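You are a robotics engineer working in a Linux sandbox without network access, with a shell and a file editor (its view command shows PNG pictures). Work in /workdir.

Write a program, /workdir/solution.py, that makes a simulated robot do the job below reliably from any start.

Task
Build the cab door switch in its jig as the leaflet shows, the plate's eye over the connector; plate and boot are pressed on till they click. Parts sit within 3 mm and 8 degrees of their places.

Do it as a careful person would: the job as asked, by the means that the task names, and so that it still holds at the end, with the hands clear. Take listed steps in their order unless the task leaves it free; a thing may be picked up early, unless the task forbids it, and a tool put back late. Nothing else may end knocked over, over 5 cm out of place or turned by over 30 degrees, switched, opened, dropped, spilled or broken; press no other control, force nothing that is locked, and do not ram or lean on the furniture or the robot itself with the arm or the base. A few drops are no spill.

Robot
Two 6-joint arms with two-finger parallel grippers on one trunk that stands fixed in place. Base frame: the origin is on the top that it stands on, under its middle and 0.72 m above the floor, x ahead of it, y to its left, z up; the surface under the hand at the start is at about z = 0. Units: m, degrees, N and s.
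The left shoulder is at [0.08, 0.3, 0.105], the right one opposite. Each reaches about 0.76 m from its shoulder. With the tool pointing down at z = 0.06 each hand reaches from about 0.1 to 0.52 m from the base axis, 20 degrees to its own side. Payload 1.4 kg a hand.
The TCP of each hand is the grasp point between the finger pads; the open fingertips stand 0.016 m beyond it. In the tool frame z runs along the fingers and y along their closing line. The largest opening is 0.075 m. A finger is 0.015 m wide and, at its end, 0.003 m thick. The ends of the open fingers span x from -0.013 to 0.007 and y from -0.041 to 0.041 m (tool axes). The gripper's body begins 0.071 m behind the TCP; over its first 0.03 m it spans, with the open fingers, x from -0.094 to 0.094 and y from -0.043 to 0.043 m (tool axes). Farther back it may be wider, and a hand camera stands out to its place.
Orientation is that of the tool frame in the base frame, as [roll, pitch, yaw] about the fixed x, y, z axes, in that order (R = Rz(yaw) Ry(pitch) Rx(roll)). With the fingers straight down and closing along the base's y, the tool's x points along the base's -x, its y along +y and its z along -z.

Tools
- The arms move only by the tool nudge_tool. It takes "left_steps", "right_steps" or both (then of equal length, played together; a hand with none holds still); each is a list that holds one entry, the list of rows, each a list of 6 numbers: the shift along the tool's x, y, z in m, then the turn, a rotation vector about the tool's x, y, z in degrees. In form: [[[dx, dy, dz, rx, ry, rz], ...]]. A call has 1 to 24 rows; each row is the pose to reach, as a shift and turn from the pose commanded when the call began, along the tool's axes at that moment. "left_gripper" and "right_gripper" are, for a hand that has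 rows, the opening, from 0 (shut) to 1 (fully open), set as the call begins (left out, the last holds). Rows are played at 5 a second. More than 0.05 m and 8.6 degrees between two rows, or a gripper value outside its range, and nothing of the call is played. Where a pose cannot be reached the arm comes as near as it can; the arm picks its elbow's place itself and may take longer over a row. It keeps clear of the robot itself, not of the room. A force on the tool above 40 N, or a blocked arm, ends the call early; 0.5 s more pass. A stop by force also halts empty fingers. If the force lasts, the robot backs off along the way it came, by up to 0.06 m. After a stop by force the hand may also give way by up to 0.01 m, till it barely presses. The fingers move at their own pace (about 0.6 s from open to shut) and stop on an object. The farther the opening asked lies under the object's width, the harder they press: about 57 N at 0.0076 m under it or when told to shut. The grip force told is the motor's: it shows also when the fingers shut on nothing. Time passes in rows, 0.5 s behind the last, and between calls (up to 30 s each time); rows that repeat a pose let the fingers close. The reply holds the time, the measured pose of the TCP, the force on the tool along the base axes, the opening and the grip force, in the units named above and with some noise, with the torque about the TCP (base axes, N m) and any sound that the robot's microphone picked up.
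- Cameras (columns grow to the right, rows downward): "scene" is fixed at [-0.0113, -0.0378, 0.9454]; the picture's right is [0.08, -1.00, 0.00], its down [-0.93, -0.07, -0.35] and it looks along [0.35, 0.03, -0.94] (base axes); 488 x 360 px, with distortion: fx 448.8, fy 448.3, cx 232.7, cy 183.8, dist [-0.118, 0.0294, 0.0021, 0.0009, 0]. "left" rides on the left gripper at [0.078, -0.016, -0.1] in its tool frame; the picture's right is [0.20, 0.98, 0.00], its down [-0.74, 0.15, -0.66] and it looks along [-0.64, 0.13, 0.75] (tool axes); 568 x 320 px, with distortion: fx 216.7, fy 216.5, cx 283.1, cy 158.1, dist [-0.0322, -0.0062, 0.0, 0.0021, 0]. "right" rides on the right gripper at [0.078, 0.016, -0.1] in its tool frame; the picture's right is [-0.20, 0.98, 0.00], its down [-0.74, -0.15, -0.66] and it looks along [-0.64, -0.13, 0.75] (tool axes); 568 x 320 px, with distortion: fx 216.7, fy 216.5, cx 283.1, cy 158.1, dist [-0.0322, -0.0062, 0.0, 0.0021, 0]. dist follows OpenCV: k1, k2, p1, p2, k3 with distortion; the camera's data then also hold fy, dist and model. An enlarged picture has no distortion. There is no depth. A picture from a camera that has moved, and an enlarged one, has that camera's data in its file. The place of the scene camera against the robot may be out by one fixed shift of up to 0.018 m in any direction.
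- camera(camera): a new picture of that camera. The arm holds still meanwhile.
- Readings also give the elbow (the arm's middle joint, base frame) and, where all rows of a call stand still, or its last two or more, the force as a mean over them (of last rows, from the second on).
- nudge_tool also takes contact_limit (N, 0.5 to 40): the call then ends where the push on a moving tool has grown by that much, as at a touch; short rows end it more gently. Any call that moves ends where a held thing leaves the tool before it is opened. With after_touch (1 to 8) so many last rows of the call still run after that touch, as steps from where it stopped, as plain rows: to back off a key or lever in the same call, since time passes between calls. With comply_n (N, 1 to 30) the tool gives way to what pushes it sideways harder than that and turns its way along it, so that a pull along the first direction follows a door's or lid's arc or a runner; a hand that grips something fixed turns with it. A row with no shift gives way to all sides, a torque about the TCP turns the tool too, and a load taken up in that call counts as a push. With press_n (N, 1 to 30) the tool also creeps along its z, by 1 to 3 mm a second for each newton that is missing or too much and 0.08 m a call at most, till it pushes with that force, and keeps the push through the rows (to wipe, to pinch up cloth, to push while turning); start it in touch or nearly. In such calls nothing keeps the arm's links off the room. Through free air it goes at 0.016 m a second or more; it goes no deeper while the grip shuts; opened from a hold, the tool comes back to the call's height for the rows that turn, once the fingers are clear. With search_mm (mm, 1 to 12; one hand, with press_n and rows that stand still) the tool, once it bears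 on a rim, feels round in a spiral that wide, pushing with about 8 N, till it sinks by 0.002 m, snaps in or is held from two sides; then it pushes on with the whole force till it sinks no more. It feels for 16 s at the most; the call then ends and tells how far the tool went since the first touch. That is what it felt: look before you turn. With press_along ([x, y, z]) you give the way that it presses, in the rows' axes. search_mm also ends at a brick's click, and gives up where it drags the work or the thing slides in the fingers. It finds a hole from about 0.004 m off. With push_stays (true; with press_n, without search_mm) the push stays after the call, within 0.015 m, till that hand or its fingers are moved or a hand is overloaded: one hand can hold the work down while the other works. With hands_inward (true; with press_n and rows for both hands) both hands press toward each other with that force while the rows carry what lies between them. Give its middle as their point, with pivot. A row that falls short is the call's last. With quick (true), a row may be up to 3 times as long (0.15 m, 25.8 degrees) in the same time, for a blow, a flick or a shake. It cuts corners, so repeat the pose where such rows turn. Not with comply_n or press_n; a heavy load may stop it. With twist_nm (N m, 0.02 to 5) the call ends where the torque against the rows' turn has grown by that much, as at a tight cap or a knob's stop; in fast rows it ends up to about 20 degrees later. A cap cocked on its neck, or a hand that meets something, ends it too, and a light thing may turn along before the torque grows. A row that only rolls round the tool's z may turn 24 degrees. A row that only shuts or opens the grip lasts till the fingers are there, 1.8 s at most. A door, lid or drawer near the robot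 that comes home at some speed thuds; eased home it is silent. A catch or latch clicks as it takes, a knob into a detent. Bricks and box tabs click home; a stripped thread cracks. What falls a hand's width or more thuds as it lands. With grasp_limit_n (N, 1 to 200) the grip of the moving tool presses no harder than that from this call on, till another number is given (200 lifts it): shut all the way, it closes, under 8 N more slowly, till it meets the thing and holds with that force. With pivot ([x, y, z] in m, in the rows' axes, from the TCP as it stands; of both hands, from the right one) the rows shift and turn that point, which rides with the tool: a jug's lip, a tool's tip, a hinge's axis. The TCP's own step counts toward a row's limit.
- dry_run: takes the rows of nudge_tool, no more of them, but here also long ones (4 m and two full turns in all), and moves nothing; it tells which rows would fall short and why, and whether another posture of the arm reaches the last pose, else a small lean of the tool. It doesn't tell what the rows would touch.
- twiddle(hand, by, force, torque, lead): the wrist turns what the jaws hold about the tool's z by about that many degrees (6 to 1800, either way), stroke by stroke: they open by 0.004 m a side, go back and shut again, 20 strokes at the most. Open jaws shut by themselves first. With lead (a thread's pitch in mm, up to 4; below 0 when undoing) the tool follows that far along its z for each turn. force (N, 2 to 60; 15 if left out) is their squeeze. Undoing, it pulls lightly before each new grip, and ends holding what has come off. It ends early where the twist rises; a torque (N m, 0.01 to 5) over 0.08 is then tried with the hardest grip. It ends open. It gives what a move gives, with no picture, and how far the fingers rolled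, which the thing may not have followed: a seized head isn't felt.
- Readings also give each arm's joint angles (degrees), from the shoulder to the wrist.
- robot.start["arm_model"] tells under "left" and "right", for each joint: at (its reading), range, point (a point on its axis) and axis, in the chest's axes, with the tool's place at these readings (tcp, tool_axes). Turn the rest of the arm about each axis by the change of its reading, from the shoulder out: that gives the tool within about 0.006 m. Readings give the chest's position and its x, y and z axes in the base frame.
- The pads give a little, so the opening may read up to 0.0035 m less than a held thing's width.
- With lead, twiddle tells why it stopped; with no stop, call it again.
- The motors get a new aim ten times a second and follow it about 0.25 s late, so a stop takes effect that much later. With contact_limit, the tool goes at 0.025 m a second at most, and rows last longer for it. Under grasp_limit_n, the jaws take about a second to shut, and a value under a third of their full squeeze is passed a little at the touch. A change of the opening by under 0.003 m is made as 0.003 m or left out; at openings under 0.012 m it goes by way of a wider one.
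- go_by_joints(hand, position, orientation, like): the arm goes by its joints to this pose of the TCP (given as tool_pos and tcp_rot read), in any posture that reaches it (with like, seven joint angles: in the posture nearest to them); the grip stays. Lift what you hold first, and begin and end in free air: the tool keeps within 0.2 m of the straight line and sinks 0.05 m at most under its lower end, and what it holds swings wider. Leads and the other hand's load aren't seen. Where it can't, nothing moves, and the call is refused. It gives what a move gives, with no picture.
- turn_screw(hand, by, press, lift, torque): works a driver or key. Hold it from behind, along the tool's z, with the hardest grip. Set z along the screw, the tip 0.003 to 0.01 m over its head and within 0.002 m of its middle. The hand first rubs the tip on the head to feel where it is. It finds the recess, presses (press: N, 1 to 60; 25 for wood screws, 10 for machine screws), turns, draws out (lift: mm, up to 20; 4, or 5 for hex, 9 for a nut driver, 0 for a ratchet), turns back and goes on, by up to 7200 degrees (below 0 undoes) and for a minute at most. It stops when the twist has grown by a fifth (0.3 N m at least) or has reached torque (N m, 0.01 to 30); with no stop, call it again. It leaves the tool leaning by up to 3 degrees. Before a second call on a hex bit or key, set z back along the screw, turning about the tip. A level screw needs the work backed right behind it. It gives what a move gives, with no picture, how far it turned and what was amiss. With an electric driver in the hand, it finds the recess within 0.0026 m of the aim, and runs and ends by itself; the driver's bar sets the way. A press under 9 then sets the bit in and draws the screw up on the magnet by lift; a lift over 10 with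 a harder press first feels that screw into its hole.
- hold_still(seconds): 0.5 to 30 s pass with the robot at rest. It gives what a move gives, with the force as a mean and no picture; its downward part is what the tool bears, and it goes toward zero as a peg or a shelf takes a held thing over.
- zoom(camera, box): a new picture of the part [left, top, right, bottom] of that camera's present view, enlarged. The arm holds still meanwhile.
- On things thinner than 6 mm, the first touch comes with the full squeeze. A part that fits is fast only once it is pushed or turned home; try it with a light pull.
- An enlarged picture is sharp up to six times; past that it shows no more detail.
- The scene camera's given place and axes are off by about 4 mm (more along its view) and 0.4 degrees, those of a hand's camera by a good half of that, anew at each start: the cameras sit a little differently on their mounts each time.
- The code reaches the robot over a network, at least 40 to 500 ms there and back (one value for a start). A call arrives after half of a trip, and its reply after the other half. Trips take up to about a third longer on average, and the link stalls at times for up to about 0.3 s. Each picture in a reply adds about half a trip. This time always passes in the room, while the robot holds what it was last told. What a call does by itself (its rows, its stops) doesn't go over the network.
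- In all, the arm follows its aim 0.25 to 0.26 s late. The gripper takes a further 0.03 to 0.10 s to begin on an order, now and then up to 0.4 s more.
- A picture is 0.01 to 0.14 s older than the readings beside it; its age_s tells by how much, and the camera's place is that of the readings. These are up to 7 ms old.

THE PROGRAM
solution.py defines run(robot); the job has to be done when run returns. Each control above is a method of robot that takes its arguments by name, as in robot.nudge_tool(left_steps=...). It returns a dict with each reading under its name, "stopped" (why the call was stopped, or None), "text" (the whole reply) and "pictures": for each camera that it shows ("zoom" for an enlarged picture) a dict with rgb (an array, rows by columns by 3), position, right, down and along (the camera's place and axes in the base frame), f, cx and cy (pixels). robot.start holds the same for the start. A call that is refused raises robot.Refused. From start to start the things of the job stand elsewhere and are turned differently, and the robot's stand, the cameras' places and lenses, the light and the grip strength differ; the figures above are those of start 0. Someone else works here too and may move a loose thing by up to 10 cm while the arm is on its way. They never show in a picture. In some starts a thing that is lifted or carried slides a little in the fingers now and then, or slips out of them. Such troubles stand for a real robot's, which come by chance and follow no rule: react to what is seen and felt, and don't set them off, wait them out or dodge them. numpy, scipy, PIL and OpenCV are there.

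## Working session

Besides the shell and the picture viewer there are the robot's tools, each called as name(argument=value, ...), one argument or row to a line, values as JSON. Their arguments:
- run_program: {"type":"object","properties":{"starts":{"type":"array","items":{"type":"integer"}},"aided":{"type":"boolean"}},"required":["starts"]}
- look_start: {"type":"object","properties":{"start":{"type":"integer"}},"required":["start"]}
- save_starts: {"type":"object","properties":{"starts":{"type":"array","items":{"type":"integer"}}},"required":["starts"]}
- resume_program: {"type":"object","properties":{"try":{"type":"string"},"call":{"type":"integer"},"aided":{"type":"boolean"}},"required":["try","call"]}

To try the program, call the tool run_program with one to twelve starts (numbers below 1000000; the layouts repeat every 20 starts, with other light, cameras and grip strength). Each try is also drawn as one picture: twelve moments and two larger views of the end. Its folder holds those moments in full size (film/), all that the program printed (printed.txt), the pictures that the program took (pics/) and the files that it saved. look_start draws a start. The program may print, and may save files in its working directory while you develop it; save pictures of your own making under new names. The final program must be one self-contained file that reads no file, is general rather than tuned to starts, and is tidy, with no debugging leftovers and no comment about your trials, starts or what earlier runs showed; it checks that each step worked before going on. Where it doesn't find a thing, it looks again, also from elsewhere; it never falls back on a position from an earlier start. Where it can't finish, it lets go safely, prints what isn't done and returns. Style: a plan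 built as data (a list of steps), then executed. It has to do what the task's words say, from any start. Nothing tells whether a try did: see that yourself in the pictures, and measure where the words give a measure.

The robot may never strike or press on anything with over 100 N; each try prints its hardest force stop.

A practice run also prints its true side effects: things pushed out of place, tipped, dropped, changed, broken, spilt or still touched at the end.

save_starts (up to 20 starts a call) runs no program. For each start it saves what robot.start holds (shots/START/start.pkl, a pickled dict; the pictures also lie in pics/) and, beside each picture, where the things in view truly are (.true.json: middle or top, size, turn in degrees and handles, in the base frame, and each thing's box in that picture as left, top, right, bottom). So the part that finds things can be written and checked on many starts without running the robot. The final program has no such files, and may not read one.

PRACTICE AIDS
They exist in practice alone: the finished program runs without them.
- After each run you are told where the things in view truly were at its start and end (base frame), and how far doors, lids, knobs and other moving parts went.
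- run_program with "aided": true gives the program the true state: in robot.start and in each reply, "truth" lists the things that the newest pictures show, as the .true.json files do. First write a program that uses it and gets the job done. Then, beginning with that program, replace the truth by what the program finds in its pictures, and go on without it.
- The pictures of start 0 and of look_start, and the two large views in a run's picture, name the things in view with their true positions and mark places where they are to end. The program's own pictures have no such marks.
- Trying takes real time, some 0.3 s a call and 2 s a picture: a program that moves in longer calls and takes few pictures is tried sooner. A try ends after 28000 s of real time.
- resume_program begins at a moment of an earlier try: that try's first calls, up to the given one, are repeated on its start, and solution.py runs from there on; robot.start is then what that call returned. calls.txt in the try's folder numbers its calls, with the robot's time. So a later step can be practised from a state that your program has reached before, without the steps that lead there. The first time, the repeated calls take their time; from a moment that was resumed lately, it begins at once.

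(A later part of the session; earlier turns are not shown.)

View /workdir/tmp/a.png

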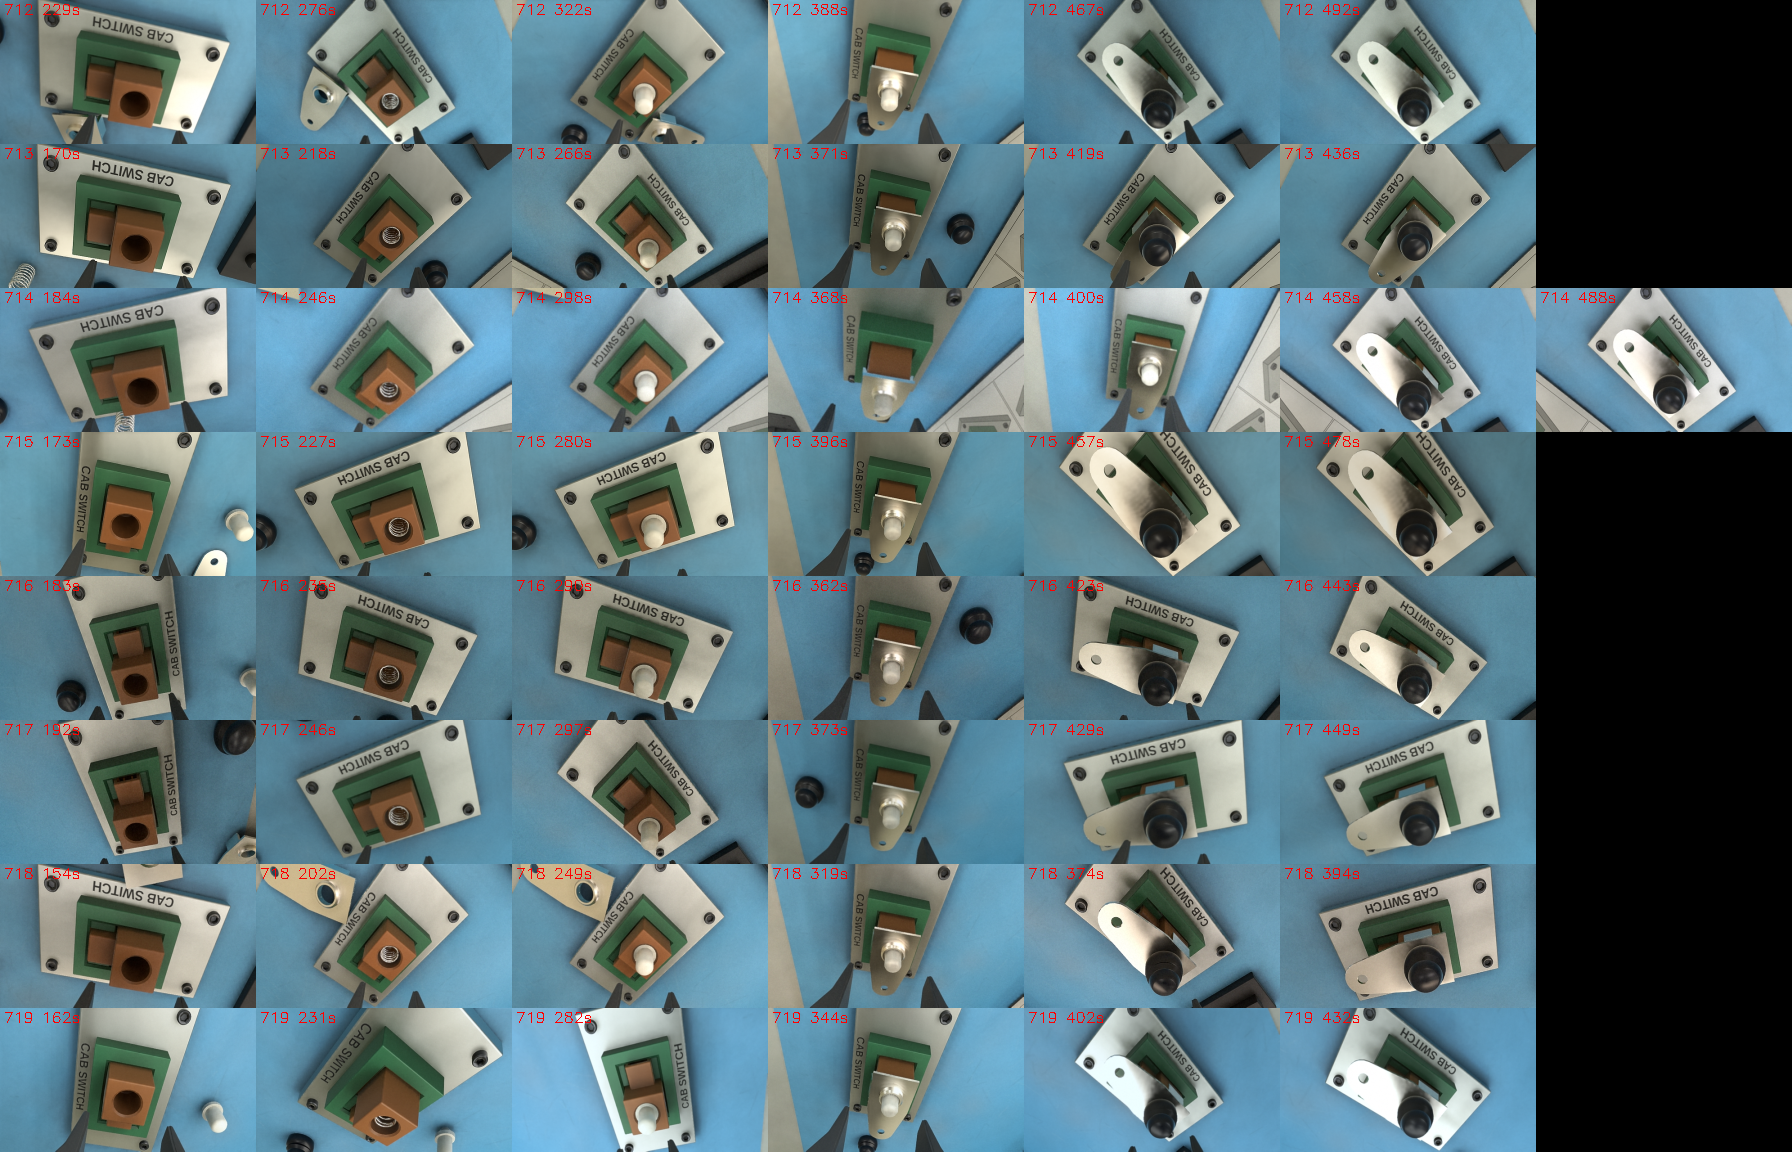

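```bash
cd /workdir; md5sum solution.py runs/047_start700/solution.py runs/048_start719/solution.py; grep -niE "debug|todo|truth|trial|start [0-9]|earlier run|open\(|imwrite|pickle|sleep" solution.py; grep -n "#" solution.py | grep -v -- "-----" | cut -c1-150; tail -48 solution.py; cat runs/04[78]_start*/printed.txt | grep "^  " | sort | uniq -c
```

```text
6e5e88c29b0bb0a1d67400b6e1cdff8c  solution.py
6e5e88c29b0bb0a1d67400b6e1cdff8c  runs/047_start700/solution.py
6e5e88c29b0bb0a1d67400b6e1cdff8c  runs/048_start719/solution.py
619:    rests: list       # rotation vectors (degrees) to the ways it lies, the usual way first
620:    sides: tuple      # the directions in which the pads may close on it; none for a round part
621:    width: float      # between the pads
622:    grip: float       # height of the point that the pads take
623:    squeeze: float    # N
624:    mouth: float      # its height over the housing's bottom where it begins to enter
625:    release: float    # ... where it is let go
626:    spare: float      # how much higher than that it may be let go
627:    seat: float       # its height when it is home
628:    push: float = 0   # N with which it is pressed down before it is let go
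696:# Balls that fill the left arm: link (upper arm, forearm, wrist, hand), middle in its axes, and radius, in mm.
705:FOOT = np.array([86, 208, 48]) * MM    # the inner front top corner of the box round the left arm's foot
706:ROOM = 16 * MM                         # the robot does not come nearer than this to itself
767:        self.mishaps = []     # tool poses at which something has gone wrong
782:    # Kinematics
853:    # Moving
970:    # Seeing
1241:        self.loose = {}       # the loose parts' poses on the bench
1242:        self.built = {}       # the fitted parts' poses in the jig
1244:        self.let_downs = []   # places where a close look did not show the part
1249:    # Keeping clear
1293:    # Moving about
1385:    # The jig, and the arms' errors as it shows them
1418:    # Looking over the bench
1583:REGRASP = 3.0   # the cost of laying a part down and taking it anew
1589:    place: np.ndarray     # the part on the bench
1591:    point: np.ndarray     # where the fingers take the part, in its own frame
1592:    width: float          # of the part between the pads
1594:    firm: bool = True     # whether the part may be put in with this grasp
1690:        self.trail = np.zeros(3)   # where the part now wanted was last known to be
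1700:    # Choosing how to take a part
1776:    # Picking up
1875:    # Letting go
1892:    # Seeing at the jig
1997:    # Putting in
    ("find the jig", Job.find_jig),
    ("measure the arms against the jig", Job.learn_arms),
    ("find the parts", Job.find_parts),
    ("put the housing into the pocket", Job.install, HOUSING),
    ("put the spring into the bore", Job.install, SPRING),
    ("put the plunger on the spring", Job.install, PLUNGER),
    ("put the plate on, its eye over the connector", Job.install, PLATE),
    ("press the plate till it clicks", Job.press_home, PLATE, 0.023, 0.002),
    ("put the boot on", Job.install, BOOT),
    ("press the boot till it clicks", Job.press_home, BOOT, 0.0, 0.022),
    ("take the hands away", Job.stand_clear),
]
ATTEMPTS = 10


def attempt(robot, action, *arguments):
    """Runs an action, and gives the trouble that ended it, if any: its own, a refusal, or a fit that broke down."""
    try:
        action(*arguments)
    except (Trouble, robot.Refused, ValueError, IndexError, cv2.error) as trouble:
        print(f"  {trouble}")
        return trouble
    return None


def carry_out(robot, job, action, arguments):
    """Runs a step till it works, freeing the hands after each trouble; tells whether it worked."""
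    used = 0
    while used < ATTEMPTS:
        trouble = attempt(robot, action, job, *arguments)
        if trouble is None:
            return True
        used += getattr(trouble, "attempts", 1)
        for _ in range(3):
            trouble = trouble and attempt(robot, job.recover, trouble)
        attempt(robot, job.unload)
    return False


def run(robot):
    job = Job(robot)
    for index, (label, action, *arguments) in enumerate(PLAN):
        print(label)
        if not carry_out(robot, job, action, arguments):
            attempt(robot, job.stand_clear)
            print("Not done: " + "; ".join(step[0] for step in PLAN[index:]) + ".")
            return
    print("The switch is built.")
      1   the boot is no longer under the hand
      1   the housing has slipped out of the fingers
      2   the housing is not where it was seen
      2   the plate has slipped out of the fingers
      1   the spring is no longer under the hand
      2   the spring is not where it was seen
```

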